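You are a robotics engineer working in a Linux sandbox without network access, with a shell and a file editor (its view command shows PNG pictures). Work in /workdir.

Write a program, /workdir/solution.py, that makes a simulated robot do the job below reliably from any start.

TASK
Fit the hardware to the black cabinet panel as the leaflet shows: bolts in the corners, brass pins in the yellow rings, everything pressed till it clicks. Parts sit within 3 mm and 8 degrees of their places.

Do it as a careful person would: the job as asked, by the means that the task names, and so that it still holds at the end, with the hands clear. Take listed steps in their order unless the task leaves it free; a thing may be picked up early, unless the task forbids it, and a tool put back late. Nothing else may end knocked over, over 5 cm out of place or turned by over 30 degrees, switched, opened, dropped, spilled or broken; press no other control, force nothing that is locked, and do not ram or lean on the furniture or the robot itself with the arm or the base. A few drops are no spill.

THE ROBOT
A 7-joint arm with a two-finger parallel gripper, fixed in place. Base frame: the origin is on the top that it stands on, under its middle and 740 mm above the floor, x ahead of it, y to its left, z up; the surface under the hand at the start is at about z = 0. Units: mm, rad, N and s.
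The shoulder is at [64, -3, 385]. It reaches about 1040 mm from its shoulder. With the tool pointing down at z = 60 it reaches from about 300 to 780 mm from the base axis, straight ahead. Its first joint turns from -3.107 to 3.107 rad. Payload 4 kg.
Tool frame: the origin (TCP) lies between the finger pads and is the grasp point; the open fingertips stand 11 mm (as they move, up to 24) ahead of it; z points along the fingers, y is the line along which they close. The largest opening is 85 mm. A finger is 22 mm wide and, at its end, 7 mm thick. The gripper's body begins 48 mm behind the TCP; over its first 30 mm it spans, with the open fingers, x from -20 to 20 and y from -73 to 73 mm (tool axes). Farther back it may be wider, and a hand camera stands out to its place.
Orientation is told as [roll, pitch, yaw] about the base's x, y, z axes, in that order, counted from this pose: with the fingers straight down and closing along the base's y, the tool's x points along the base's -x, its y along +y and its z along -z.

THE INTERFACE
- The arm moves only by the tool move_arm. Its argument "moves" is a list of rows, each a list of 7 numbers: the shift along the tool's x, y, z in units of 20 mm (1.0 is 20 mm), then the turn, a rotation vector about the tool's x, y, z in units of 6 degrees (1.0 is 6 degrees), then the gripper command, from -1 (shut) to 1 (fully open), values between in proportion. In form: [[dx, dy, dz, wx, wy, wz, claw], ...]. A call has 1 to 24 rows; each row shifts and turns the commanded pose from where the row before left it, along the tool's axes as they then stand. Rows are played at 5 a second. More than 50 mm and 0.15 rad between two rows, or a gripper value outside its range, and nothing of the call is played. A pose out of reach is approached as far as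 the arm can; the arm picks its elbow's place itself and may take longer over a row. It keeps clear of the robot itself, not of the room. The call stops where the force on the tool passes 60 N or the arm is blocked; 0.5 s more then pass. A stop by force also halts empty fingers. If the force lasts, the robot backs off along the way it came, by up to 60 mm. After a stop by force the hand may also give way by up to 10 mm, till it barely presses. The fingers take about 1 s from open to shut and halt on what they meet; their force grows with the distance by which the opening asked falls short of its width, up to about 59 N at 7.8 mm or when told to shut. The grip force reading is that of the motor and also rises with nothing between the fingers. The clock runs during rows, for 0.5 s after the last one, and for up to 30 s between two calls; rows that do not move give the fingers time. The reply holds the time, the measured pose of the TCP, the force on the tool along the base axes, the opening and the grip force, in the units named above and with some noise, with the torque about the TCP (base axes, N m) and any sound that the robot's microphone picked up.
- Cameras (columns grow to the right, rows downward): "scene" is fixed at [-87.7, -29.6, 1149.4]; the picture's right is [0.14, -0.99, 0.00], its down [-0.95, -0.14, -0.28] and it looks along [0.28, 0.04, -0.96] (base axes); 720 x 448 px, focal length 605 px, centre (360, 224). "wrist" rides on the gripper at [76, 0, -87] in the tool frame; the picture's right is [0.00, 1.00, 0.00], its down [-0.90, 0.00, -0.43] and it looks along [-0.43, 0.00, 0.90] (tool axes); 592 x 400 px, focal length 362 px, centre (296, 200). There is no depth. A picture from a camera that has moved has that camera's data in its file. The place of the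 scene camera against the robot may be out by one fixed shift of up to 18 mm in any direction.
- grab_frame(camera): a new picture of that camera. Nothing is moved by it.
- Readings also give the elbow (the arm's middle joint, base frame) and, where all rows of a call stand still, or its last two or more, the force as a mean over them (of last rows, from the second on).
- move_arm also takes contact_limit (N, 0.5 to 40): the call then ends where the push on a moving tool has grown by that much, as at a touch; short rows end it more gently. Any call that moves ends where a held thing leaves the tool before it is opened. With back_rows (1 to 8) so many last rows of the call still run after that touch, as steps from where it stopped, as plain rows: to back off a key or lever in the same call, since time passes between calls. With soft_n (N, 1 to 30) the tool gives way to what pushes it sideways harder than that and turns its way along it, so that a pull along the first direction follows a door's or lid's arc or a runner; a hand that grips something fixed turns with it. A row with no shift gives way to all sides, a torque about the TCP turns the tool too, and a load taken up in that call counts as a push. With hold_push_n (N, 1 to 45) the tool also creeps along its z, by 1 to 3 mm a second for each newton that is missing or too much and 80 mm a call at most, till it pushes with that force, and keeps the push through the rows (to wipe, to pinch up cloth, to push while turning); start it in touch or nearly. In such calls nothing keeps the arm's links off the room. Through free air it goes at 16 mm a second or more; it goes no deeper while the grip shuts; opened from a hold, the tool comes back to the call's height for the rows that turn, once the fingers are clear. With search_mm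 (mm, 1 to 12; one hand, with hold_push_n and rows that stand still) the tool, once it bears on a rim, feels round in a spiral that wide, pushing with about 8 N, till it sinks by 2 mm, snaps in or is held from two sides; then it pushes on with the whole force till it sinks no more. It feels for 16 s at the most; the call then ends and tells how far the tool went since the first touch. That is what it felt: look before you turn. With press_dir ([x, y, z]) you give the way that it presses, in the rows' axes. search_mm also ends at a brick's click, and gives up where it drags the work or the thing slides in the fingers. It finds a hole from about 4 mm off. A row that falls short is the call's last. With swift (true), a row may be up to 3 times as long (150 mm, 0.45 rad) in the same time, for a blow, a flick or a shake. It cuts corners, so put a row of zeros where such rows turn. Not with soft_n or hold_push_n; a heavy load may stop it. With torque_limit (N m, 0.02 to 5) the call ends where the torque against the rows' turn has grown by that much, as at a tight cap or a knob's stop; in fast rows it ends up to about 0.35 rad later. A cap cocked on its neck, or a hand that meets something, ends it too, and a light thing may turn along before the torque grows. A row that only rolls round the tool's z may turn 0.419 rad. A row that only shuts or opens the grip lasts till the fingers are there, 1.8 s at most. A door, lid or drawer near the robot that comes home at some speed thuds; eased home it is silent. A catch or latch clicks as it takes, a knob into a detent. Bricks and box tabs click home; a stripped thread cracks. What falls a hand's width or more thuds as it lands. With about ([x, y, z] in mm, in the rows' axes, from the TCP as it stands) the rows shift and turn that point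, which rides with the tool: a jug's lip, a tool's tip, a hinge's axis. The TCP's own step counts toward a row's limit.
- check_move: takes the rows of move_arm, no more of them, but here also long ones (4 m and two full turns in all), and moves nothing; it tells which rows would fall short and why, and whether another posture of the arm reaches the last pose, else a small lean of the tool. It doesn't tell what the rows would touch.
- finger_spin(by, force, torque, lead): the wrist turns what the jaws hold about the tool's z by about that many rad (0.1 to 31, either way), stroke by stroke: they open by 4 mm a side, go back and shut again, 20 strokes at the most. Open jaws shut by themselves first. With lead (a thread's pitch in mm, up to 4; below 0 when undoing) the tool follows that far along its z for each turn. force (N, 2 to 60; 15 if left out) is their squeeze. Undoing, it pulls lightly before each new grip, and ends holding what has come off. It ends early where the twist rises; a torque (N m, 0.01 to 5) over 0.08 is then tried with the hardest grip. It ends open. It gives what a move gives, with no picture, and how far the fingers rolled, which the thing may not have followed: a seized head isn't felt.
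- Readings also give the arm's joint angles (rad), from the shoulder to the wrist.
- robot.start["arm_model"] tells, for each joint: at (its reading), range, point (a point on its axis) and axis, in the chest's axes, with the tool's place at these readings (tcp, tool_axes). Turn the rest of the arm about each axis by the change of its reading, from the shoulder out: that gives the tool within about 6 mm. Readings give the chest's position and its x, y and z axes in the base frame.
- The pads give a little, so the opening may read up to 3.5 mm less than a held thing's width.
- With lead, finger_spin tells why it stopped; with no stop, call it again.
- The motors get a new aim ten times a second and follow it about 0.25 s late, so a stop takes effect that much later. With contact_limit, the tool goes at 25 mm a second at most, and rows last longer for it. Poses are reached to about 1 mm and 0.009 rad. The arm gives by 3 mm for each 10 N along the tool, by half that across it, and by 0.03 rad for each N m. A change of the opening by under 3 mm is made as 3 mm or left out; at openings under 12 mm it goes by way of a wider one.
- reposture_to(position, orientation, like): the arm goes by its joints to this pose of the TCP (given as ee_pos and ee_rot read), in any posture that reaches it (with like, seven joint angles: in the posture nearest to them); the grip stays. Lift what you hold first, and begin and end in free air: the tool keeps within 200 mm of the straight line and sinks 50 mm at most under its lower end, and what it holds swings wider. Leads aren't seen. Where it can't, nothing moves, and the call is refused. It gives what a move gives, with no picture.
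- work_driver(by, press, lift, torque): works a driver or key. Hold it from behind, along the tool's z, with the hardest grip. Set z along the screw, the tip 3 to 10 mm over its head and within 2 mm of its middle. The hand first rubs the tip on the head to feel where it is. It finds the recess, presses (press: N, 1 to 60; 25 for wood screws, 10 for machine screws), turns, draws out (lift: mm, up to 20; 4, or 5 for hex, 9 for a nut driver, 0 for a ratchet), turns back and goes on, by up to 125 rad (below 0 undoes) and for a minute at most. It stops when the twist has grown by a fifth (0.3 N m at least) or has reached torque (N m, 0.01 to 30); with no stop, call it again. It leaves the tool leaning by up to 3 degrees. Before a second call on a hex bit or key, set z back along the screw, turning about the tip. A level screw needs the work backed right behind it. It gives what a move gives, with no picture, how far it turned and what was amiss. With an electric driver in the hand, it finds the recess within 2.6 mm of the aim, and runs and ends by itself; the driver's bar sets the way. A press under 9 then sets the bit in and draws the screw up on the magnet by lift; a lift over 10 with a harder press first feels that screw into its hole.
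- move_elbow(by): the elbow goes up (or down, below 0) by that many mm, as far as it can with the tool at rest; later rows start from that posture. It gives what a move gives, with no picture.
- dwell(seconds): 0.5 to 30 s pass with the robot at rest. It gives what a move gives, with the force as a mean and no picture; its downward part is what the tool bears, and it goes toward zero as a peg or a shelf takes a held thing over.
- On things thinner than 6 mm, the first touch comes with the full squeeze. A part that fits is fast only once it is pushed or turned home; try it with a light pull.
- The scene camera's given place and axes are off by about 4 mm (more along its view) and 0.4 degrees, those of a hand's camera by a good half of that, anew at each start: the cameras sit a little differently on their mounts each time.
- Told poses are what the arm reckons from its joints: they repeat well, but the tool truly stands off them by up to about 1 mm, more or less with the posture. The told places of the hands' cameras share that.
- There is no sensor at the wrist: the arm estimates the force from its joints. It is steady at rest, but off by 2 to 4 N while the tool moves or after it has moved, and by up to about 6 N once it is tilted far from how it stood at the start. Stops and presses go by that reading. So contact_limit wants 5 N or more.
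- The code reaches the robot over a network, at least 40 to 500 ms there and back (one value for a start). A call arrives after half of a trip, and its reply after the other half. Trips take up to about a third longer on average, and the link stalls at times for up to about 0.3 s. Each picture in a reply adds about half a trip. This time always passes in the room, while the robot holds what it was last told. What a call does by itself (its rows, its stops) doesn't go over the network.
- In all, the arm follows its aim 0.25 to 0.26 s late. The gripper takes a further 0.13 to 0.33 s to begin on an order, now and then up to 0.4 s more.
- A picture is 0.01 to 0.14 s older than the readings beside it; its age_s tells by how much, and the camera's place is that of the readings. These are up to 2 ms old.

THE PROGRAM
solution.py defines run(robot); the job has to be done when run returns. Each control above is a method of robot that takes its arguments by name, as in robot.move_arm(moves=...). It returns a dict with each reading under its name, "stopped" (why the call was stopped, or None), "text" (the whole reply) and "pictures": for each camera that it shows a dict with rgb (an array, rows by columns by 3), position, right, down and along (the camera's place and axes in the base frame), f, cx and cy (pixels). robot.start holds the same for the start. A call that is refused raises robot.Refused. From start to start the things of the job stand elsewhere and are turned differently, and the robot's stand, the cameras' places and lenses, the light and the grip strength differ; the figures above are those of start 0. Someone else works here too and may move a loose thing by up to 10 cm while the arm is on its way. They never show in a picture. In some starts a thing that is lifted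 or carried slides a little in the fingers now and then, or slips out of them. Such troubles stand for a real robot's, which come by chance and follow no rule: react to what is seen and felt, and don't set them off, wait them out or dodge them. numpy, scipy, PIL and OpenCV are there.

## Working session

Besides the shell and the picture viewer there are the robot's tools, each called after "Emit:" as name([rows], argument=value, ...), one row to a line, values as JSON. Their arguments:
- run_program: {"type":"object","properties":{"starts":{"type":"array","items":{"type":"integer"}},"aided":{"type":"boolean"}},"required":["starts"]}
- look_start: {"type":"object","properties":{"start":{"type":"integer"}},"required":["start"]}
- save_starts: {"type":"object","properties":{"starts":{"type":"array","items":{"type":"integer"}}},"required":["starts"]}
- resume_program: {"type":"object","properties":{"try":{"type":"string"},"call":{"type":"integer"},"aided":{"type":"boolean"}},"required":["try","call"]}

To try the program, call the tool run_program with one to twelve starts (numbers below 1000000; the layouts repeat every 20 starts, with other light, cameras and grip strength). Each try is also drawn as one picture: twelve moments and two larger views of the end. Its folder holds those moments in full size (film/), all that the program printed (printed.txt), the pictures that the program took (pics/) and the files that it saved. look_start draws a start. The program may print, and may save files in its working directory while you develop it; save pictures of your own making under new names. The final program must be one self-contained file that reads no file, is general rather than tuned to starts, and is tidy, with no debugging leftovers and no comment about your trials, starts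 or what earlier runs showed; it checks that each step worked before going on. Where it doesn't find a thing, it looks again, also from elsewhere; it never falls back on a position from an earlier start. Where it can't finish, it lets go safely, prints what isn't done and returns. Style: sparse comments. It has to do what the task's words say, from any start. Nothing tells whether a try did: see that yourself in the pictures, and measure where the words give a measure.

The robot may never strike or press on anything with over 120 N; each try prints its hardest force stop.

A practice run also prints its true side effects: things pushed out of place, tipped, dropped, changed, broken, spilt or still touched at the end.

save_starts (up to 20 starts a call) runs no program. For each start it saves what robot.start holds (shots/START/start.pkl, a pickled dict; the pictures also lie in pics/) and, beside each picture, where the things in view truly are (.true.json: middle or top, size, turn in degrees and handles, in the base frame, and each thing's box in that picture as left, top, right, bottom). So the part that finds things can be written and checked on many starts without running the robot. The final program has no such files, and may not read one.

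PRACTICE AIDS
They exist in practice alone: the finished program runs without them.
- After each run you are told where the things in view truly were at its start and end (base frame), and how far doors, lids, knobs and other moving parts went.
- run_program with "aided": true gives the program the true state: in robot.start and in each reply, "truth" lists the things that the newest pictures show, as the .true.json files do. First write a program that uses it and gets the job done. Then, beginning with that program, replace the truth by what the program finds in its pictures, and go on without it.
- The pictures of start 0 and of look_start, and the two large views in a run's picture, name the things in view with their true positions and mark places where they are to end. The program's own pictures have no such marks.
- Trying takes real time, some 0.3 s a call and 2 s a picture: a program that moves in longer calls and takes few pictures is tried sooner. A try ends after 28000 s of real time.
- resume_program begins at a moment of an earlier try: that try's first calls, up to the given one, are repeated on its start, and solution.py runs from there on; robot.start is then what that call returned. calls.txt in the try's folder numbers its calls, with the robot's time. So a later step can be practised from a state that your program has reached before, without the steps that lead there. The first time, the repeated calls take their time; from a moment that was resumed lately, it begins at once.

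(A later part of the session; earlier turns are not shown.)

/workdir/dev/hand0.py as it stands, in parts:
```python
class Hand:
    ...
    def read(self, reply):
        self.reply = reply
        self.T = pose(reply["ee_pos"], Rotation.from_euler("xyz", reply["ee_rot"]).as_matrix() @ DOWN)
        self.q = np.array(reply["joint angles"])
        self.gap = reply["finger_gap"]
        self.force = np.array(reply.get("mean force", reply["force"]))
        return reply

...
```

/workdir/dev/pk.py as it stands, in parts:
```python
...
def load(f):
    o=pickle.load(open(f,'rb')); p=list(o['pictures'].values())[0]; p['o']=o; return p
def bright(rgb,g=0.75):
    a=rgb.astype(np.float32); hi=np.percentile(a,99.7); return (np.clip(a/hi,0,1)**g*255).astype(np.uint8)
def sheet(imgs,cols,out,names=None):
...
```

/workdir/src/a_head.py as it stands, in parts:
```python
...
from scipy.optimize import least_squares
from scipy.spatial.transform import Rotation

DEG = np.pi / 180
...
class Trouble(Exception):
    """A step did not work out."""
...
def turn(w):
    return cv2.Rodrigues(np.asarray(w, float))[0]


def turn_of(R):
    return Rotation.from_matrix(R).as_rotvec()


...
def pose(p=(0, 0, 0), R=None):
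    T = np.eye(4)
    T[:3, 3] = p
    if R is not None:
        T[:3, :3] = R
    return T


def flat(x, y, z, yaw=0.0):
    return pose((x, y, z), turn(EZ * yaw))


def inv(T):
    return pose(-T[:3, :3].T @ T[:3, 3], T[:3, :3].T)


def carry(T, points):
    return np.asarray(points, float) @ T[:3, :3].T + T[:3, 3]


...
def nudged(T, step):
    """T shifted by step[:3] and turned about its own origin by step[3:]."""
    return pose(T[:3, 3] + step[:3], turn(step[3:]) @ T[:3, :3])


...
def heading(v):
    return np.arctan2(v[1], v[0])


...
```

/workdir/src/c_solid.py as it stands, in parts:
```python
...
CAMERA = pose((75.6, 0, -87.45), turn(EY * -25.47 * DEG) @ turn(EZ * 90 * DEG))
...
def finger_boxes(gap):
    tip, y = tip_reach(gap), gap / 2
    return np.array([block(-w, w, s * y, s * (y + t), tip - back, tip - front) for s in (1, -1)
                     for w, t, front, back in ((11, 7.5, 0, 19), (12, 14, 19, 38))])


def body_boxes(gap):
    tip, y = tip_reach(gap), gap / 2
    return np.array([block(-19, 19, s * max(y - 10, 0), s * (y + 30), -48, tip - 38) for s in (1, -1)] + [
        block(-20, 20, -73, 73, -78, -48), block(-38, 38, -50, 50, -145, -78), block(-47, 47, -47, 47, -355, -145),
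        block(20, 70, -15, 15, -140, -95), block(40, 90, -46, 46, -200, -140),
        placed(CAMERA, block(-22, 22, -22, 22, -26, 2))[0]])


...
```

View /tmp/a.png

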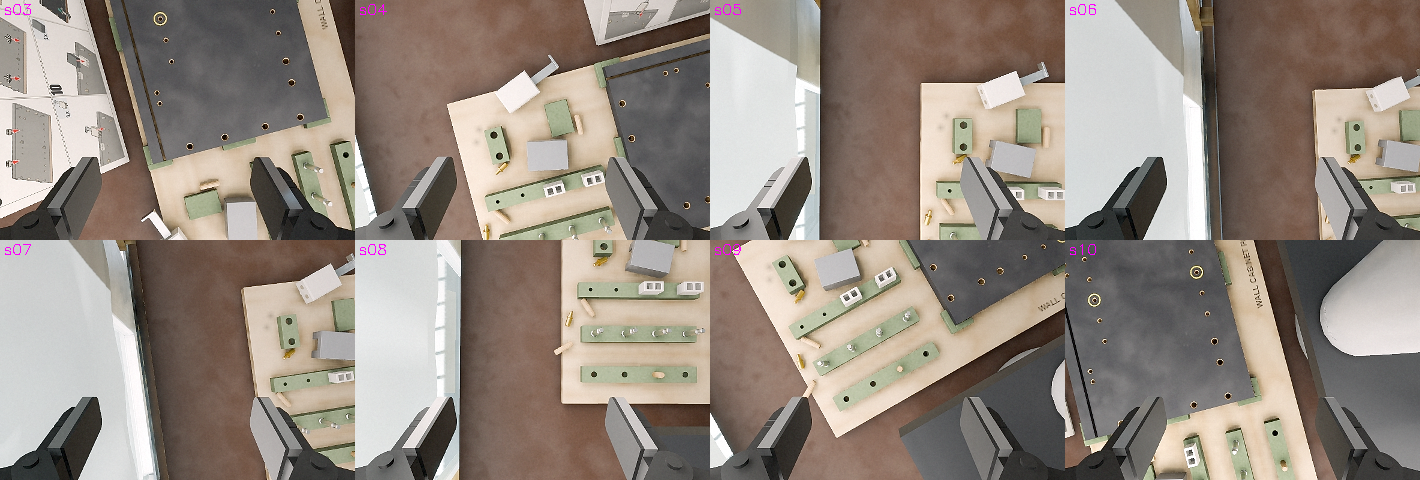

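```bash
cd /workdir && cat > /tmp/q.py <<'E'
import sys; sys.path.insert(0,'dev')
from pk import *
import glob
I=[];N=[]
for d in sorted(glob.glob('runs/016*')):
    p=load(f'{d}/over.pkl'); I.append(p['rgb']); N.append(d[9:])
sheet(I,3,'/tmp/a.png',N)
p=load('runs/016_start105/c0.pkl')
Image.fromarray(cv2.resize(bright(p['rgb']),None,fx=2.5,fy=2.5,interpolation=cv2.INTER_CUBIC)).save('/tmp/b.png')
E
python3 /tmp/q.py
```

```text
(no output)
```

View /tmp/a.png

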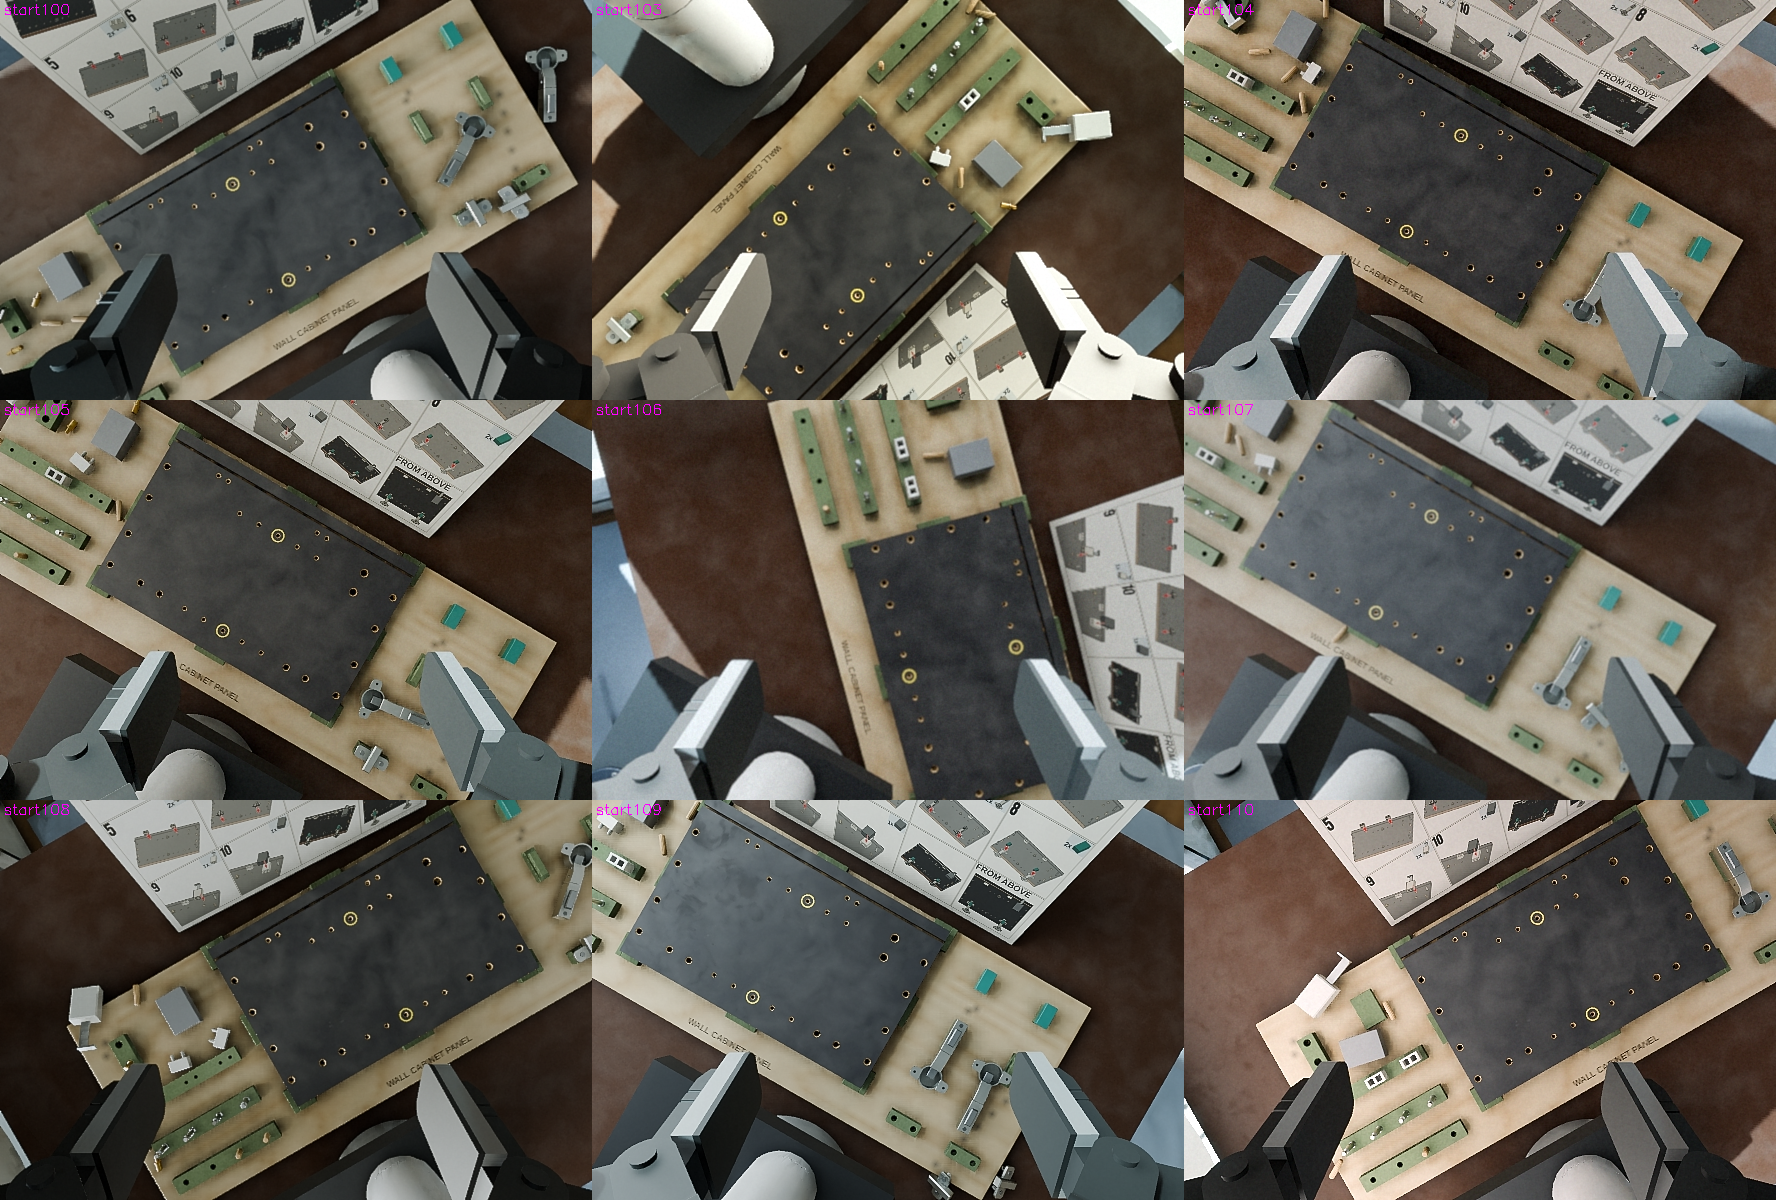

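View /tmp/b.png

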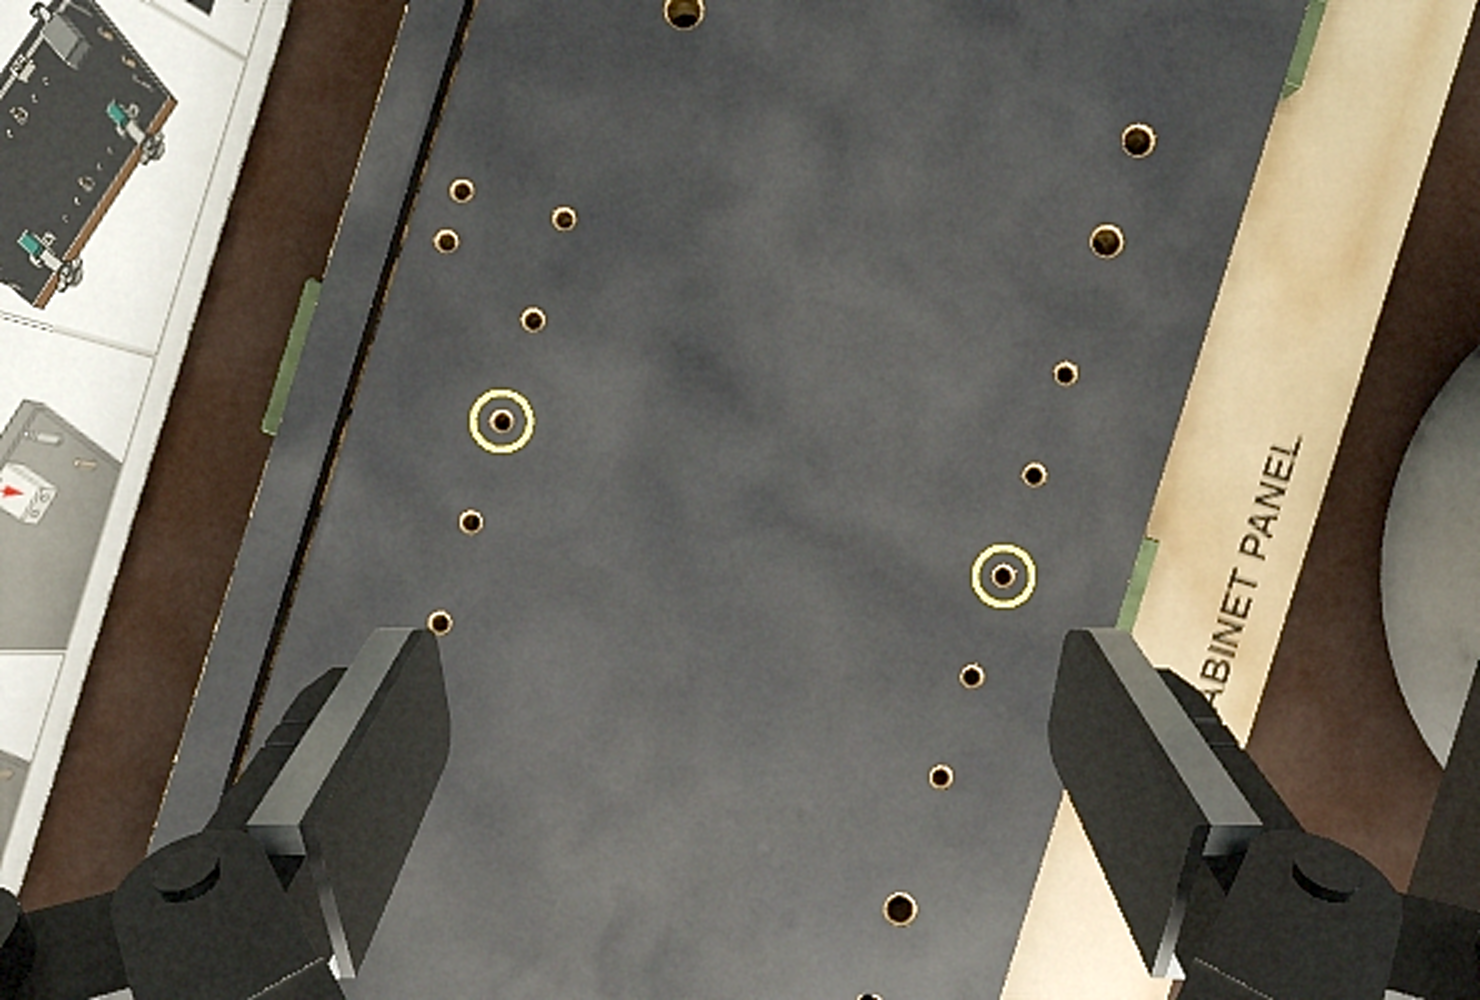

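```bash
cd /workdir && cat > src/d_view.py <<'E'


# ---------------------------------------------------------------- pictures

CORNERS = np.array(list(itertools.product((-1.0, 1.0), repeat=3)))


def corners_of(boxes):
    return (CORNERS * boxes[:, None, 3, :3]) @ boxes[:, :3, :3].transpose(0, 2, 1) + boxes[:, None, :3, 3]


def sample(image, uv):
    """Bilinear values of an image at any array of pixel places."""
    uv = np.asarray(uv, np.float32)
    rows = uv.reshape(-1, uv.shape[-2], 2)
    parts = [cv2.remap(image, rows[i:i + 30000], None, cv2.INTER_LINEAR, borderMode=cv2.BORDER_REPLICATE)
             for i in range(0, len(rows), 30000)]
    return np.concatenate(parts).reshape(uv.shape[:-1] + image.shape[2:])


class View:
    """A wrist picture with the camera's pose and the pixels that the fingers leave free."""

    def __init__(self, picture, gap):
        self.rgb = np.asarray(picture["rgb"], np.float32)
        axes = np.array([picture["right"], picture["down"], picture["along"]], float).T
        self.told = pose(picture["position"], Rotation.from_matrix(axes).as_matrix())
        self.f = float(picture["f"])
        self.centre = np.array([picture["cx"], picture["cy"]]) - 0.5
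        self.gap = gap
        self.soft = cv2.GaussianBlur(self.rgb, (0, 0), 0.6)
        self.settle(np.eye(4), np.eye(4))

    def settle(self, frame, mount, margin=3):
        """Takes the camera's pose into the given frame, corrected for how it sits on its mount."""
        self.C = CAMERA @ mount
        free = np.full(self.rgb.shape[:2], 255, np.uint8)
        for box in corners_of(np.concatenate([finger_boxes(self.gap), body_boxes(self.gap)[:2]])):
            self.paint(free, box, 0)
        free = cv2.erode(free, np.ones((2 * margin + 1,) * 2, np.uint8), borderValue=0)
        self.free = (free > 0).astype(np.float32)
        self.C = inv(frame) @ self.told @ mount
        return self

    @property
    def eye(self):
        return self.C[:3, 3]

    def project(self, points):
        p = (np.asarray(points, float) - self.C[:3, 3]) @ self.C[:3, :3]
        return p[..., :2] * (self.f / np.maximum(p[..., 2:], 5.0)) + self.centre

    def on_level(self, uv, z):
        """Where the rays through these pixels meet the level z."""
        d = (np.asarray(uv, float) - self.centre) / self.f @ self.C[:3, :2].T + self.C[:3, 2]
        return self.eye + d * ((z - self.eye[2]) / np.minimum(d[..., 2:], -1e-3))

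    def sees(self, points):
        return sample(self.free, self.project(points)) > 0.99

    def paint(self, image, points, value):
        uv = np.clip(self.project(points), -5000, 5000)
        cv2.fillConvexPoly(image, cv2.convexHull(np.round(uv * 8).astype(np.int32)), value, shift=3)
E
cat > src/e_panel.py <<'E'


# ---------------------------------------------------------------- the panel
# From here on places are in the panel's frame: its middle, x to the right, y toward the groove.

TABLE, BOARD, RACK, PANEL = 0.0, 15.0, 27.0, 33.0
HOLES = np.array([(x, y, 2.5) for y in (-93, 66) for x in (-64, -32, 0, 32, 64)]
                 + [(x, -93, 4) for x in (-136, -104, 104, 136)]
                 + [(x, y, 4) for x in (-189, 189) for y in (-92, -40, 20, 72)]
                 + [(x, 98, 2.5) for x in (-118, -102, 47, 63)] + [(135, 50, 5), (135, 82, 5)], float)
HOLE_TOPS = np.column_stack([HOLES[:, :2], np.full(len(HOLES), PANEL)])


def hole_spots(view):
    """Places on the panel's level where a small warm spot lies on a dark ground."""
    rgb = view.rgb
    scale = view.f / (view.eye[2] - PANEL)
    warm = cv2.GaussianBlur(rgb[..., 0] - rgb[..., 2], (0, 0), 2.8 * scale)
    size = int(13 * scale) * 2 + 1
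    ground = cv2.medianBlur(rgb.astype(np.uint8), size).astype(np.float32)
    rise = warm - (ground[..., 0] - ground[..., 2])
    dull = (np.abs(ground[..., 0] - ground[..., 2]) < 0.2 * ground[..., 1] + 4) & (ground[..., 1] < 170)
    peak = (rise == cv2.dilate(rise, np.ones((size // 2, size // 2)))) & dull & (view.free > 0) & (rise > 3)
    v, u = np.nonzero(peak)
    keep = np.argsort(-rise[v, u])[:70]
    return view.on_level(np.column_stack([u, v])[keep], PANEL)[:, :2] if len(keep) else np.zeros((0, 2))


def match_panel(view):
    """The panel's frame from the pattern of its holes, or None."""
    spots, holes = hole_spots(view) @ (1, 1j), HOLES[:, :2] @ (1, 1j)
    if len(spots) < 12:
        return None
    i, j = np.triu_indices(min(len(spots), 30), 1)
    seen, known = spots[j] - spots[i], holes[None] - holes[:, None]
    k, a, b = np.nonzero((np.abs(np.abs(seen)[:, None, None] - np.abs(known)) < 3) & (np.abs(known) > 120))
    if not len(k):
        return None
    spin = seen[k] / known[a, b]
    spin /= np.abs(spin)
    origin = (spots[i[k]] + spots[j[k]] - spin * (holes[a] + holes[b])) / 2
    guess = origin[:, None] + spin[:, None] * holes
    miss, nearest = cKDTree(np.column_stack([spots.real, spots.imag])).query(
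        np.stack([guess.real, guess.imag], -1), distance_upper_bound=5)
    best = np.argmax(np.clip(1 - (miss / 5) ** 2, 0, 1).sum(axis=1))
    hit = np.isfinite(miss[best])
    telling = hit[-6:].sum()
    if hit.sum() < 14 or telling < 3:
        return None
    p, q = holes[hit], spots[nearest[best, hit]]
    yaw = np.angle(np.sum((q - q.mean()) * np.conj(p - p.mean())))
    origin = q.mean() - np.exp(1j * yaw) * p.mean()
    return flat(origin.real, origin.imag, 0, yaw)


def find_holes(view, reach):
    """Indices and pixel places of the open holes whose light rims show within reach of their places."""
    angles = np.arange(24) * np.pi / 12
    ring = np.column_stack([np.cos(angles), np.sin(angles), 0 * angles])
    grid = np.arange(-reach, reach + 0.01, 0.5)
    shifts = np.array([(x, y, 0) for x in grid for y in grid])
    light = view.soft[..., 0]
    found, places = [], []
    for k, (top, radius) in enumerate(zip(HOLE_TOPS, HOLES[:, 2])):
        ray = view.eye - top
        pixel = np.linalg.norm(ray) / view.f
        if ray[2] < 0.45 * np.linalg.norm(ray) or not view.sees(top + ring * (radius + 3)).all():
            continue
        rim, outer, inner = (sample(light, view.project(top + shifts[:, None] + ring * r))
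                             for r in (radius + 0.8, radius + 2.2 + pixel, radius * 0.35))
        fit = np.clip(rim - outer, -30, 30).mean(axis=1) + 0.3 * np.clip(rim - inner, -60, 60).mean(axis=1)
        if fit.max() < 12 or inner[np.argmax(fit)].mean() > 1.1 * outer[np.argmax(fit)].mean():
            continue
        middle = top + shifts[np.argmax(fit)]
        radii = radius + 1.3 + np.linspace(-1, 1, 21) * (0.6 + 1.2 * pixel)
        fall = -np.diff(sample(light, view.project(middle + ring[:, None] * radii[:, None])), axis=1)
        strength = fall.max(axis=1)
        weight = np.clip(fall - 0.5 * strength[:, None], 0, None)
        edge = weight @ (radii[1:] + radii[:-1]) / 2 / (weight.sum(axis=1) + 1e-6)
        A = np.column_stack([ring[:, :2], np.ones(24)])
        w = np.clip(strength / max(np.median(strength), 1e-3), 0, 1)
        for _ in range(3):
            x = np.linalg.lstsq(A * w[:, None], edge * w, rcond=None)[0]
            off = np.abs(A @ x - edge)
            w = w / np.sqrt(1 + (off / (0.5 * pixel)) ** 2)
        if np.percentile(off, 75) < 0.1 + 0.3 * pixel and abs(x[2] - radius - 1.3) < 0.5 + 0.6 * pixel:
            found.append(k)
            places.append(view.project(middle + (x[0], x[1], 0)))
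    return np.array(found, int), np.reshape(places, (-1, 2))


def calibrate(views, frame):
    """The panel's frame and the camera's seat on its mount that fit the holes in all views."""
    mount = np.eye(4)
    for reach in (7, 2):
        sights = [(view, *find_holes(view.settle(frame, mount), reach)) for view in views]
        sights = [s for s in sights if len(s[1]) >= 4]

        def unpack(x):
            return flat(x[0], x[1], x[2], x[3] / 200) @ frame, pose(x[4:7], turn(x[7:10] / 200))

        def misses(x):
            P, M = unpack(x)
            out = [x[2:3] / 0.5, x[4:7] / 8, x[7:10] / 2.5, x[10:] / 0.4]
            for (view, found, places), slack in zip(sights, x[10:].reshape(-1, 6)):
                view.C = nudged(inv(P) @ view.told @ M, slack * (1, 1, 1, 1e-3, 1e-3, 1e-3))
                out.append((view.project(HOLE_TOPS[found]) - places).ravel() / 0.3)
            return np.concatenate(out)

        if len(sights) < 3:
            raise Trouble("too few holes are seen")
        frame, mount = unpack(least_squares(misses, np.zeros(10 + 6 * len(sights)), loss="soft_l1", max_nfev=20).x)
    return frame, mount
E
sed -i 's/^from scipy.spatial.transform/from scipy.spatial import cKDTree\nfrom scipy.spatial.transform/' src/a_head.py
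cat > dev/lib.py <<'E'
import glob,sys,os,pickle,time
sys.path.insert(0,'/workdir/dev')
from pk import *
for _f in sorted(glob.glob('/workdir/src/[a-z]_*.py')): exec(compile(open(_f).read(),_f,'exec'))
np.set_printoptions(suppress=True,precision=2,linewidth=160)
def view_of(f):
    p=load(f); v=View(p,p['o'].get('gap',85)); v.o=p['o']; v.name=os.path.basename(f)[:-4]; return v
def show(img,out='/tmp/a.png',sc=1):
    img=np.clip(img,0,255).astype(np.uint8)
    if sc!=1: img=cv2.resize(img,None,fx=sc,fy=sc,interpolation=cv2.INTER_CUBIC)
    Image.fromarray(img).save(out)
E
cat > dev/t_panel.py <<'E'
from lib import *
out={}
for d in sorted(glob.glob('/workdir/runs/01[56]*')):
    t=time.time(); v=view_of(d+'/over.pkl'); P=match_panel(v)
    if P is None: print(d,'none'); continue
    t1=time.time()
    V=[view_of(f) for f in sorted(glob.glob(d+'/[sc][0-9]*.pkl'))]
    P2,M=calibrate(V,P)
    print(d[-8:],P[:2,3],round(heading(P[:,0])/DEG,2),'|',P2[:3,3],round(heading(P2[:,0])/DEG,2),'M',M[:3,3],turn_of(M[:3,:3])/DEG,'t %.1f %.1f'%(t1-t,time.time()-t1))
    out[d]=(P2,M,[(v.settle(P2,M).told,v.f,*find_holes(v,2.5)) for v in V])
    print('   ',[len(s[2]) for s in out[d][2]])
pickle.dump(out,open('/tmp/cal.pkl','wb'))
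E
cd dev && python3 t_panel.py
```

```text
5_start1 [ 321.24 -147.2 ] -135.18 | [ 318.35 -148.06   -0.16] -134.98 M [1.56 0.73 1.11] [ 0.02  0.18 -0.01] t 0.0 1.1
    [11, 15, 12, 4, 3, 0, 7, 14, 14, 12, 3, 0, 0, 3, 9, 16, 8, 0, 0]
5_start2 [331.63  16.67] -90.0 | [329.77  18.86   0.38] -90.1 M [2.02 0.42 2.37] [-0.1  -0.15  0.05] t 0.1 1.3
    [13, 10, 12, 3, 1, 0, 7, 13, 16, 11, 3, 0, 0, 5, 7, 18, 8, 3, 0]
start100 [329.95  67.11] -89.67 | [329.81  69.8   -0.45] -90.13 M [-1.86  1.41 -0.52] [0.21 0.02 0.46] t 0.0 1.2
    [6, 12, 10, 0, 5, 0, 0, 2, 15, 19, 12, 6, 3, 7, 11, 8, 3, 0, 0]
start103 [ 329.75 -129.9 ] -89.96 | [ 330.04 -130.33    0.13] -89.97 M [-0.45 -0.16 -7.38] [-0.1   0.06  0.16] t 0.0 1.5
    [15, 14, 19, 5, 4, 0, 1, 8, 19, 18, 8, 0, 1, 5, 9, 17, 0, 0, 0]
start104 [330.77  69.05] -89.6 | [330.18  69.78  -0.25] -89.98 M [ 0.54  0.42 -2.02] [ 0.02 -0.09  0.4 ] t 0.0 1.3
    [6, 16, 10, 0, 5, 0, 0, 4, 15, 19, 13, 6, 1, 7, 13, 8, 4, 0, 0]
start105 [331.69  68.05] -90.05 | [330.14  69.86  -0.67] -90.0 M [-1.86  0.85 -4.09] [ 0.07  0.09 -0.13] t 0.0 1.5
    [14, 22, 15, 5, 4, 0, 3, 17, 19, 11, 4, 0, 0, 2, 6, 13, 11, 5, 0]
/workdir/runs/016_start106 none
start107 [333.34 121.97] -90.04 | [330.25 120.73  -0.06] -90.0 M [ 1.61 -0.7   1.55] [-0.33 -0.27 -0.08] t 0.0 1.2
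    [15, 19, 13, 2, 5, 0, 3, 16, 18, 17, 3, 0, 0, 0, 9, 13, 14, 4, 0]
start108 [ 326.6  -128.31] -89.97 | [ 330.43 -128.92    0.25] -89.83 M [ 0.55 -2.87  2.1 ] [-0.14  0.07 -0.38] t 0.0 1.4
    [15, 19, 15, 6, 4, 0, 3, 12, 14, 7, 3, 0, 0, 1, 7, 18, 10, 5, 0]
/workdir/runs/016_start109 none
start110 [ 326.77 -131.69] -89.84 | [ 330.02 -130.24   -0.03] -90.03 M [ 1.79 -1.77 -0.8 ] [ 0.09 -0.36 -0.06] t 0.0 1.6
    [14, 14, 10, 6, 3, 6, 14, 19, 13, 4, 0, 0, 0, 0, 5, 15, 16, 9, 3]
```

```bash
cd /workdir/dev && cat > /tmp/q.py <<'E'
import sys; sys.path.insert(0,'/workdir/dev')
from lib import *
I=[]
for d in ['016_start106','016_start109','016_start107','016_start100']:
    v=view_of(f'/workdir/runs/{d}/over.pkl'); s=hole_spots(v); im=v.rgb.astype(np.uint8).copy()
    im[v.free==0]//=2
    for k,p in enumerate(v.project(np.column_stack([s,np.full(len(s),33)]))): cv2.circle(im,tuple(np.round(p).astype(int).tolist()),7,(255,0,0) if k<30 else (0,0,255),1)
    I.append(cv2.resize(im,None,fx=1.3,fy=1.3))
sheet(I,2,'/tmp/a.png')
E
python3 /tmp/q.py
cat > t_geom.py <<'E'
from lib import *
from scipy.sparse import lil_matrix
D=pickle.load(open('/tmp/cal.pkl','rb'))
obs=[(i,told,f,idx,uv) for i,(P,M,S) in enumerate(D.values()) for told,f,idx,uv in S if len(idx)>=6]
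PM=[(P,M) for P,M,S in D.values()]; n=len(PM); H=len(HOLES)
def res(x,full=False):
    holes=HOLE_TOPS.copy(); holes[:,:2]+=x[:2*H].reshape(-1,2); k1=x[2*H]; s=x[2*H+1:2*H+1+10*n].reshape(n,10); sl=x[2*H+1+10*n:].reshape(-1,6)
    out=[x[:2*H]/3]; R=[]
    for (i,told,f,idx,uv),e in zip(obs,sl):
        y=s[i]; P=flat(y[0],y[1],y[2],y[3]/200)@PM[i][0]; M=PM[i][1]@pose(y[4:7],turn(y[7:]/200))
        C=nudged(inv(P)@told@M,e*(1,1,1,1e-3,1e-3,1e-3)); p=carry(inv(C),holes[idx]); m=p[:,:2]/p[:,2:]; m=m*(1+k1*0.01*(m**2).sum(1,keepdims=True))
        r=m*f+(295.5,199.5)-uv; R.append(r); out.append(r.ravel()/0.15)
    out+= [sl.ravel()/0.5,s[:,2]/0.5]
    return (holes,k1,s,sl,R) if full else np.concatenate(out)
x=least_squares(res,np.zeros(2*H+1+10*n+6*len(obs)),loss='soft_l1',max_nfev=8).x
holes,k1,s,sl,R=res(x,True)
cnt=np.bincount(np.concatenate([o[3] for o in obs]),minlength=H)
for h,h0,c in zip(holes,HOLES,cnt): print(h0,h[:2],c)
print('k1',k1,'rms',np.sqrt(np.mean(np.concatenate(R)**2)),'slack',sl.std(0),np.abs(sl).max(0)); print(s[:,2]+[p[0][2,3] for p in PM])
E
time python3 t_geom.py
```

```text
[-64.  -93.    2.5] [-63.97 -93.  ] 48
[-32.  -93.    2.5] [-31.98 -92.99] 47
[  0.  -93.    2.5] [ -0.01 -93.  ] 56
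[ 32.  -93.    2.5] [ 31.99 -92.97] 58
[ 64.  -93.    2.5] [ 63.99 -92.98] 44
[-64.   66.    2.5] [-64.    66.02] 49
[-32.   66.    2.5] [-32.    66.01] 50
[ 0.  66.   2.5] [ 0.01 66.01] 48
[32.  66.   2.5] [32.01 65.99] 44
[64.  66.   2.5] [64.   65.99] 45
[-136.  -93.    4.] [-138.03  -92.96] 37
[-104.  -93.    4.] [-106.    -92.99] 40
[104. -93.   4.] [106.   -92.97] 37
[136. -93.   4.] [137.98 -92.98] 41
[-189.  -92.    4.] [-188.95  -91.95] 20
[-189.  -40.    4.] [-188.98  -39.98] 29
[-189.   20.    4.] [-188.97   20.02] 28
[-189.   72.    4.] [-189.01   72.03] 18
[189. -92.   4.] [188.97 -91.99] 32
[189. -40.   4.] [188.95 -39.99] 37
[189.  20.   4.] [188.99  20.  ] 35
[189.  72.   4.] [188.98  71.98] 31
[-118.    98.     2.5] [-117.99   98.03] 34
[-102.    98.     2.5] [-102.01   98.04] 37
[47.  98.   2.5] [47.01 98.02] 37
[63.  98.   2.5] [63.01 98.01] 42
[135.  50.   5.] [134.97  49.99] 40
[135.  82.   5.] [134.99  81.98] 36
k1 -0.010069453803293018 rms 0.10503522034659517 slack [0.17 0.21 0.15 0.06 0.06 0.05] [0.77 1.07 0.86 0.26 0.21 0.16]
[-0.23  0.38 -0.44  0.17 -0.26 -0.76 -0.1   0.19 -0.03]
real	0m19.578s
user	0m21.598s
sys	0m0.192s
```

View /tmp/a.png

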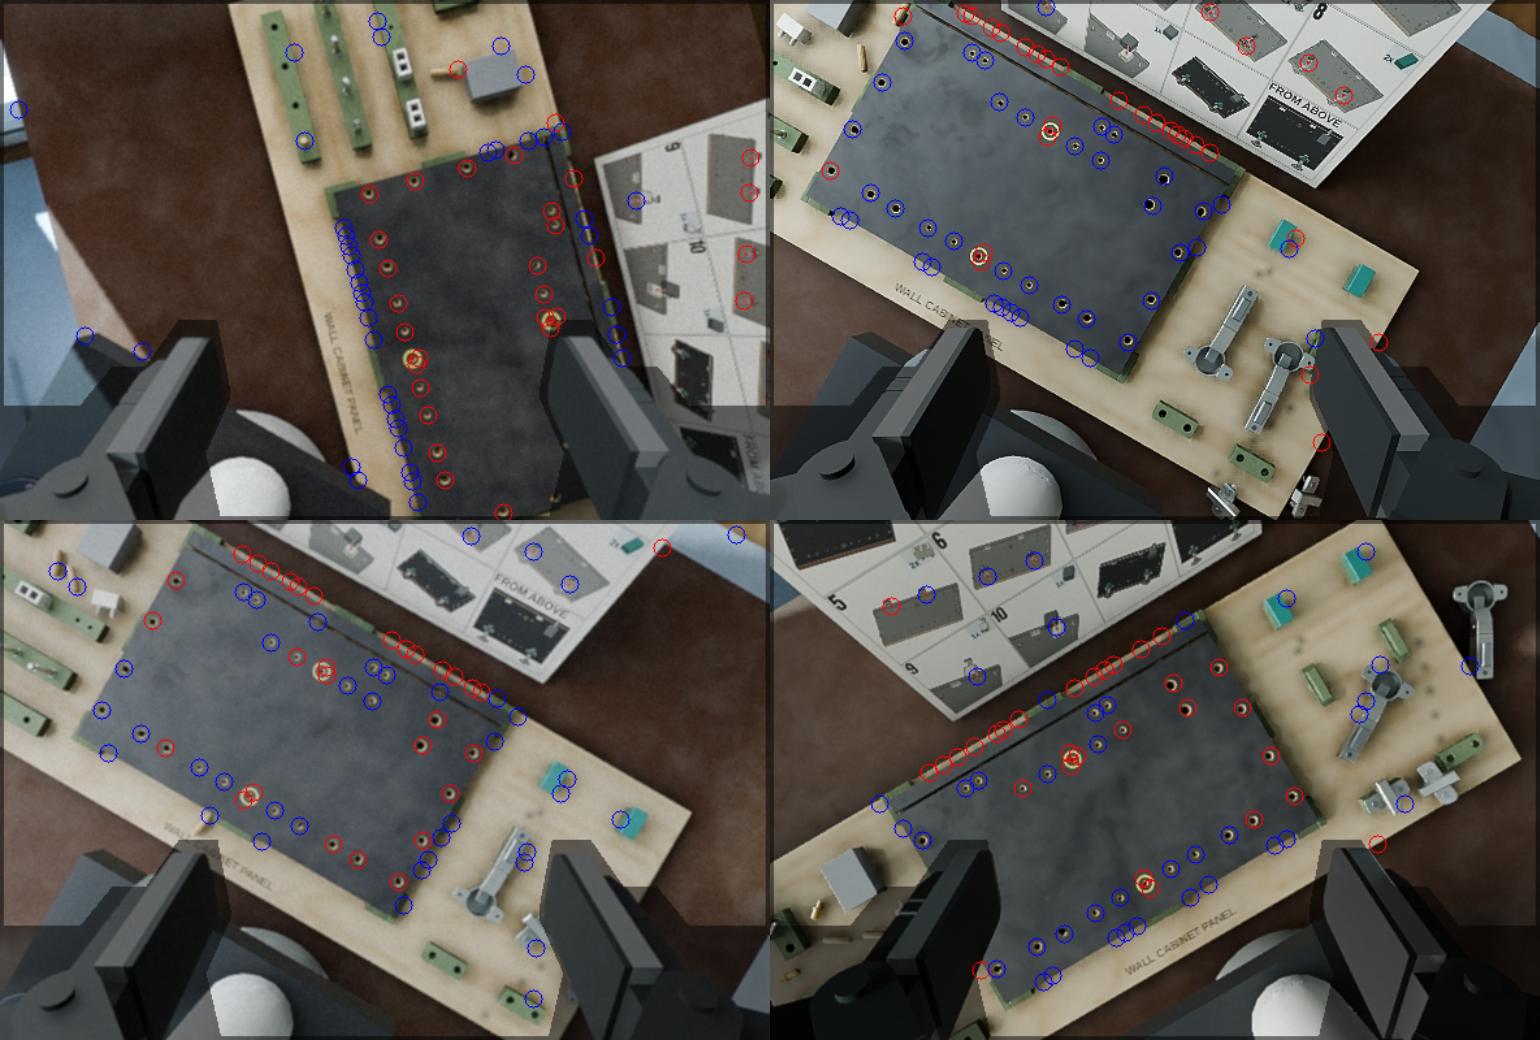

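```bash
cd /workdir && python3 - <<'E'
s=open('src/e_panel.py').read()
s=s.replace("(-136, -104, 104, 136)","(-138, -106, 106, 138)")
s=s.replace("np.triu_indices(min(len(spots), 30), 1)","np.triu_indices(len(spots), 1)")
s=s.replace("""    best = np.argmax(np.clip(1 - (miss / 5) ** 2, 0, 1).sum(axis=1))
    hit = np.isfinite(miss[best])
    telling = hit[-6:].sum()
    if hit.sum() < 14 or telling < 3:
""","""    score = np.clip(1 - (miss / 5) ** 2, 0, 1).sum(axis=1)
    best = np.argmax(score)
    hit = np.isfinite(miss[best])
    rivals = score[np.abs(guess - guess[best]).max(axis=1) > 20]
    if hit.sum() < 14 or score[best] < rivals.max(initial=0) + 3:
""")
open('src/e_panel.py','w').write(s)
E
cd dev && python3 t_panel.py | grep -v '^  ' && cat > /tmp/q.py <<'E'
import sys; sys.path.insert(0,'/workdir/dev')
from lib import *
V=[view_of(f) for f in sorted(glob.glob('/workdir/runs/004_start0/*.pkl'))]
P=flat(330,70,0,-90*DEG)
print([(v.name,len(find_holes(v.settle(P,np.eye(4)),7)[0])) for v in V])
print(V[0].o.keys())
E
python3 /tmp/q.py; cd ..; python3 dev/pk.py runs/004_start0 4 1.0 200 'hinge_*' 'hingeb_*'
```

```text
5_start1 [ 321.24 -147.2 ] -135.18 | [ 318.45 -148.04   -0.01] -134.98 M [1.22 0.58 0.82] [-0.01  0.25 -0.03] t 0.1 1.2
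5_start2 [331.63  16.67] -90.0 | [329.81  18.94   0.49] -90.1 M [1.91 0.3  2.15] [-0.14 -0.14  0.03] t 0.2 1.5
start100 [329.95  67.11] -89.67 | [329.83  69.83  -0.42] -90.12 M [-1.75  1.52 -0.51] [0.24 0.   0.46] t 0.1 1.3
start103 [ 329.79 -130.11] -89.89 | [ 329.97 -130.34    0.15] -90.0 M [-0.14 -0.51 -7.39] [-0.17 -0.    0.18] t 0.1 1.5
start104 [330.77  69.05] -89.6 | [330.2   69.81  -0.36] -89.99 M [ 0.58  0.38 -1.95] [ 0.02 -0.09  0.4 ] t 0.2 1.4
start105 [331.73  68.17] -90.09 | [330.2   69.87  -0.5 ] -90.01 M [-1.75  0.77 -4.44] [ 0.05  0.08 -0.12] t 0.1 1.7
start106 [ 316.06 -150.36] -134.93 | [ 317.66 -148.66   -0.  ] -135.0 M [-0.45 -0.82  0.35] [0.02 0.07 0.07] t 0.1 0.7
start107 [333.34 121.97] -90.04 | [330.3  120.71   0.01] -90.02 M [ 1.7  -0.62  1.41] [-0.33 -0.28 -0.06] t 0.1 1.2
start108 [ 326.6  -128.31] -89.97 | [ 330.46 -129.48    0.86] -89.92 M [ 1.42 -2.57  1.35] [-0.15 -0.   -0.28] t 0.1 1.6
start109 [328.96 170.9 ] -89.99 | [329.54 169.59   0.22] -89.99 M [ 0.51  1.7  -0.98] [0.07 0.2  0.02] t 0.2 1.1
start110 [ 326.8  -131.58] -89.87 | [ 330.05 -130.28   -0.04] -90.02 M [ 1.49 -1.82 -0.86] [ 0.08 -0.31 -0.05] t 0.2 1.4
[('bolt_0', 0), ('bolt_90', 0), ('bolt_s', 0), ('bolt_t', 0), ('clip_-45', 2), ('clip_0', 2), ('clip_120', 2), ('clip_60', 2), ('clip_s', 2), ('clip_t', 3), ('clipb_0', 1), ('clipb_90', 0), ('clipb_s', 0), ('clipb_t', 0), ('cover_-90', 0), ('cover_0', 0), ('cover_s', 0), ('cover_t', 0), ('hanger_-45', 0), ('hanger_0', 0), ('hanger_120', 0), ('hanger_60', 0), ('hanger_s', 0), ('hanger_t', 0), ('hcover_0', 1), ('hcover_90', 0), ('hcover_s', 1), ('hcover_t', 1), ('hinge_-120', 0), ('hinge_-60', 0), ('hinge_0', 0), ('hinge_60', 0), ('hinge_s', 0), ('hinge_t', 0), ('hingeb_-90', 0), ('hingeb_0', 1), ('hingeb_60', 1), ('hingeb_s', 0),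 ('hingeb_t', 1), ('pin_0', 0), ('pin_90', 0), ('pin_s', 0), ('pin_t', 0), ('plate_-120', 0), ('plate_-60', 0), ('plate_0', 0), ('plate_s', 0), ('plate_t', 0), ('plateb_-120', 0), ('plateb_-60', 1), ('plateb_s', 1), ('plateb_t', 1), ('top0', 3), ('top1', 15), ('top2', 22), ('top3', 17), ('top4', 5)]
dict_keys(['stopped', 'text', 'taken', 'truth', 'pictures'])
```

View /tmp/a.png

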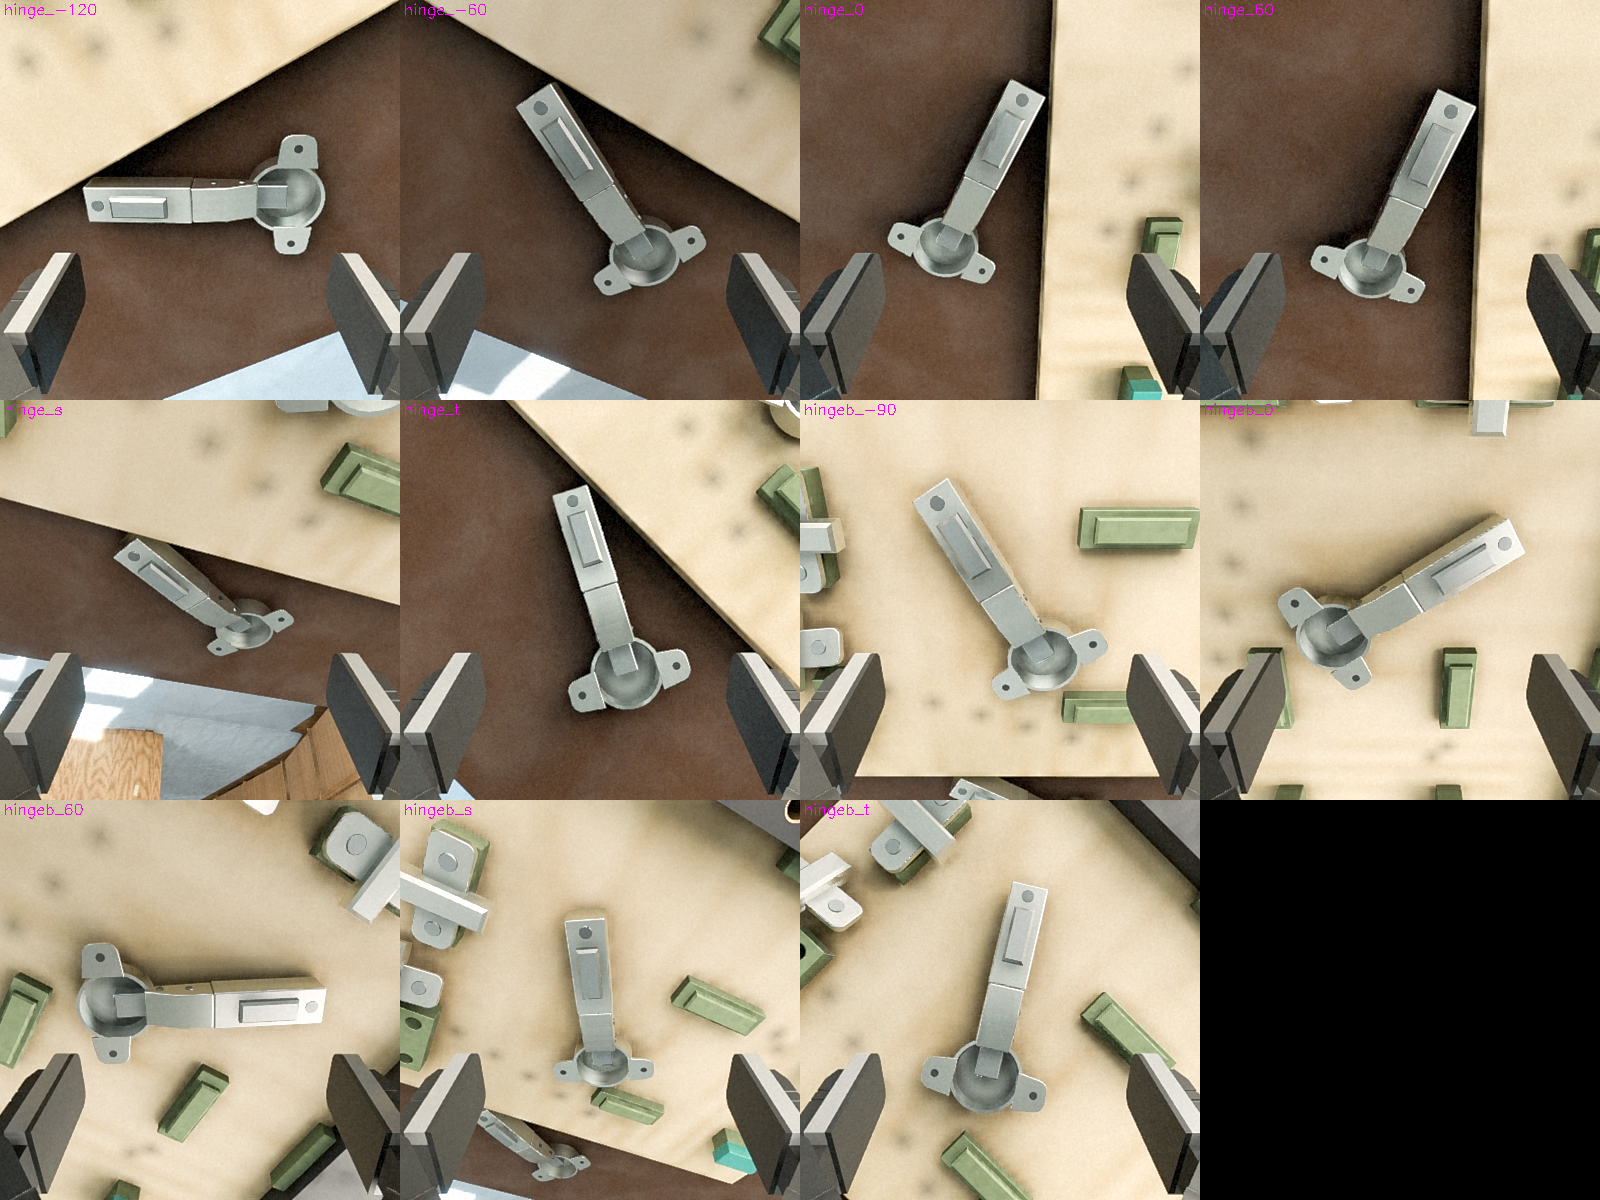

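```bash
cd /workdir && python3 dev/pk.py runs/004_start0 5 1.2 140 'hanger_*' 'hcover_[st]' 'plate_*' 'plateb_[st]' 'clip_[0st]' 'cover_[st]'; python3 - <<'E'
import json,glob
for s in range(20):
    for f in glob.glob(f'/workdir/shots/{s}/pics/*.true.json'):
        t=json.load(open(f)); t=t if isinstance(t,list) else t.get('things',t)
        for o in t:
            if o['name']=='wall hanger': print(s,{k:v for k,v in o.items() if k not in('name','box')})
E
```

```text
1 {'centre': [655.0, 35.0, 29.0], 'size': [36.0, 95.0, 28.0], 'yaw': 126.0, 'tilt': 0, 'foot_top_z': [15.0, 44.0]}
1 {'centre': [655.0, 35.0, 29.0], 'size': [36.0, 95.0, 28.0], 'yaw': 126.0, 'tilt': 0, 'foot_top_z': [15.0, 44.0]}
2 {'centre': [460.0, 435.0, 29.0], 'size': [36.0, 95.0, 28.0], 'yaw': 11.0, 'tilt': 0, 'foot_top_z': [15.0, 44.0]}
2 {'centre': [460.0, 435.0, 29.0], 'size': [36.0, 95.0, 28.0], 'yaw': 11.0, 'tilt': 0, 'foot_top_z': [15.0, 44.0]}
3 {'centre': [448.0, 264.0, 29.0], 'size': [36.0, 95.0, 28.0], 'yaw': 141.0, 'tilt': 0, 'foot_top_z': [15.0, 44.0]}
3 {'centre': [448.0, 264.0, 29.0], 'size': [36.0, 95.0, 28.0], 'yaw': 141.0, 'tilt': 0, 'foot_top_z': [15.0, 44.0]}
5 {'centre': [415.0, 499.0, 29.0], 'size': [36.0, 95.0, 28.0], 'yaw': -98.0, 'tilt': 0, 'foot_top_z': [15.0, 44.0]}
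5 {'centre': [415.0, 499.0, 29.0], 'size': [36.0, 95.0, 28.0], 'yaw': -98.0, 'tilt': 0, 'foot_top_z': [15.0, 44.0]}
8 {'centre': [460.0, 270.0, 32.0], 'size': [36.0, 95.0, 28.0], 'yaw': 67.0, 'tilt': 30, 'foot_top_z': [-6.0, 69.0]}
8 {'centre': [460.0, 270.0, 32.0], 'size': [36.0, 95.0, 28.0], 'yaw': 67.0, 'tilt': 30, 'foot_top_z': [-6.0, 69.0]}
9 {'centre': [488.0, 604.0, 18.0], 'size': [36.0, 95.0, 28.0], 'yaw': -31.0, 'tilt': 90, 'foot_top_z': [0.0, 36.0]}
9 {'centre': [488.0, 604.0, 18.0], 'size': [36.0, 95.0, 28.0], 'yaw': -31.0, 'tilt': 90, 'foot_top_z': [0.0, 36.0]}
10 {'centre': [464.0, 180.0, 29.0], 'size': [36.0, 95.0, 28.0], 'yaw': -159.0, 'tilt': 0, 'foot_top_z': [15.0, 44.0]}
10 {'centre': [464.0, 180.0, 29.0], 'size': [36.0, 95.0, 28.0], 'yaw': -159.0, 'tilt': 0, 'foot_top_z': [15.0, 44.0]}
11 {'centre': [435.0, 207.0, 29.0], 'size': [36.0, 95.0, 28.0], 'yaw': -96.0, 'tilt': 0, 'foot_top_z': [15.0, 44.0]}
11 {'centre': [435.0, 207.0, 29.0], 'size': [36.0, 95.0, 28.0], 'yaw': -96.0, 'tilt': 0, 'foot_top_z': [15.0, 44.0]}
14 {'centre': [432.0, 580.0, 29.0], 'size': [36.0, 95.0, 28.0], 'yaw': 79.0, 'tilt': 0, 'foot_top_z': [15.0, 44.0]}
14 {'centre': [432.0, 580.0, 29.0], 'size': [36.0, 95.0, 28.0], 'yaw': 79.0, 'tilt': 0, 'foot_top_z': [15.0, 44.0]}
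15 {'centre': [519.0, 576.0, 18.0], 'size': [36.0, 95.0, 28.0], 'yaw': -134.0, 'tilt': 90, 'foot_top_z': [0.0, 36.0]}
15 {'centre': [519.0, 576.0, 18.0], 'size': [36.0, 95.0, 28.0], 'yaw': -134.0, 'tilt': 90, 'foot_top_z': [0.0, 36.0]}
17 {'centre': [237.0, 303.0, 29.0], 'size': [36.0, 95.0, 28.0], 'yaw': 88.0, 'tilt': 0, 'foot_top_z': [15.0, 44.0]}
17 {'centre': [237.0, 303.0, 29.0], 'size': [36.0, 95.0, 28.0], 'yaw': 88.0, 'tilt': 0, 'foot_top_z': [15.0, 44.0]}
```

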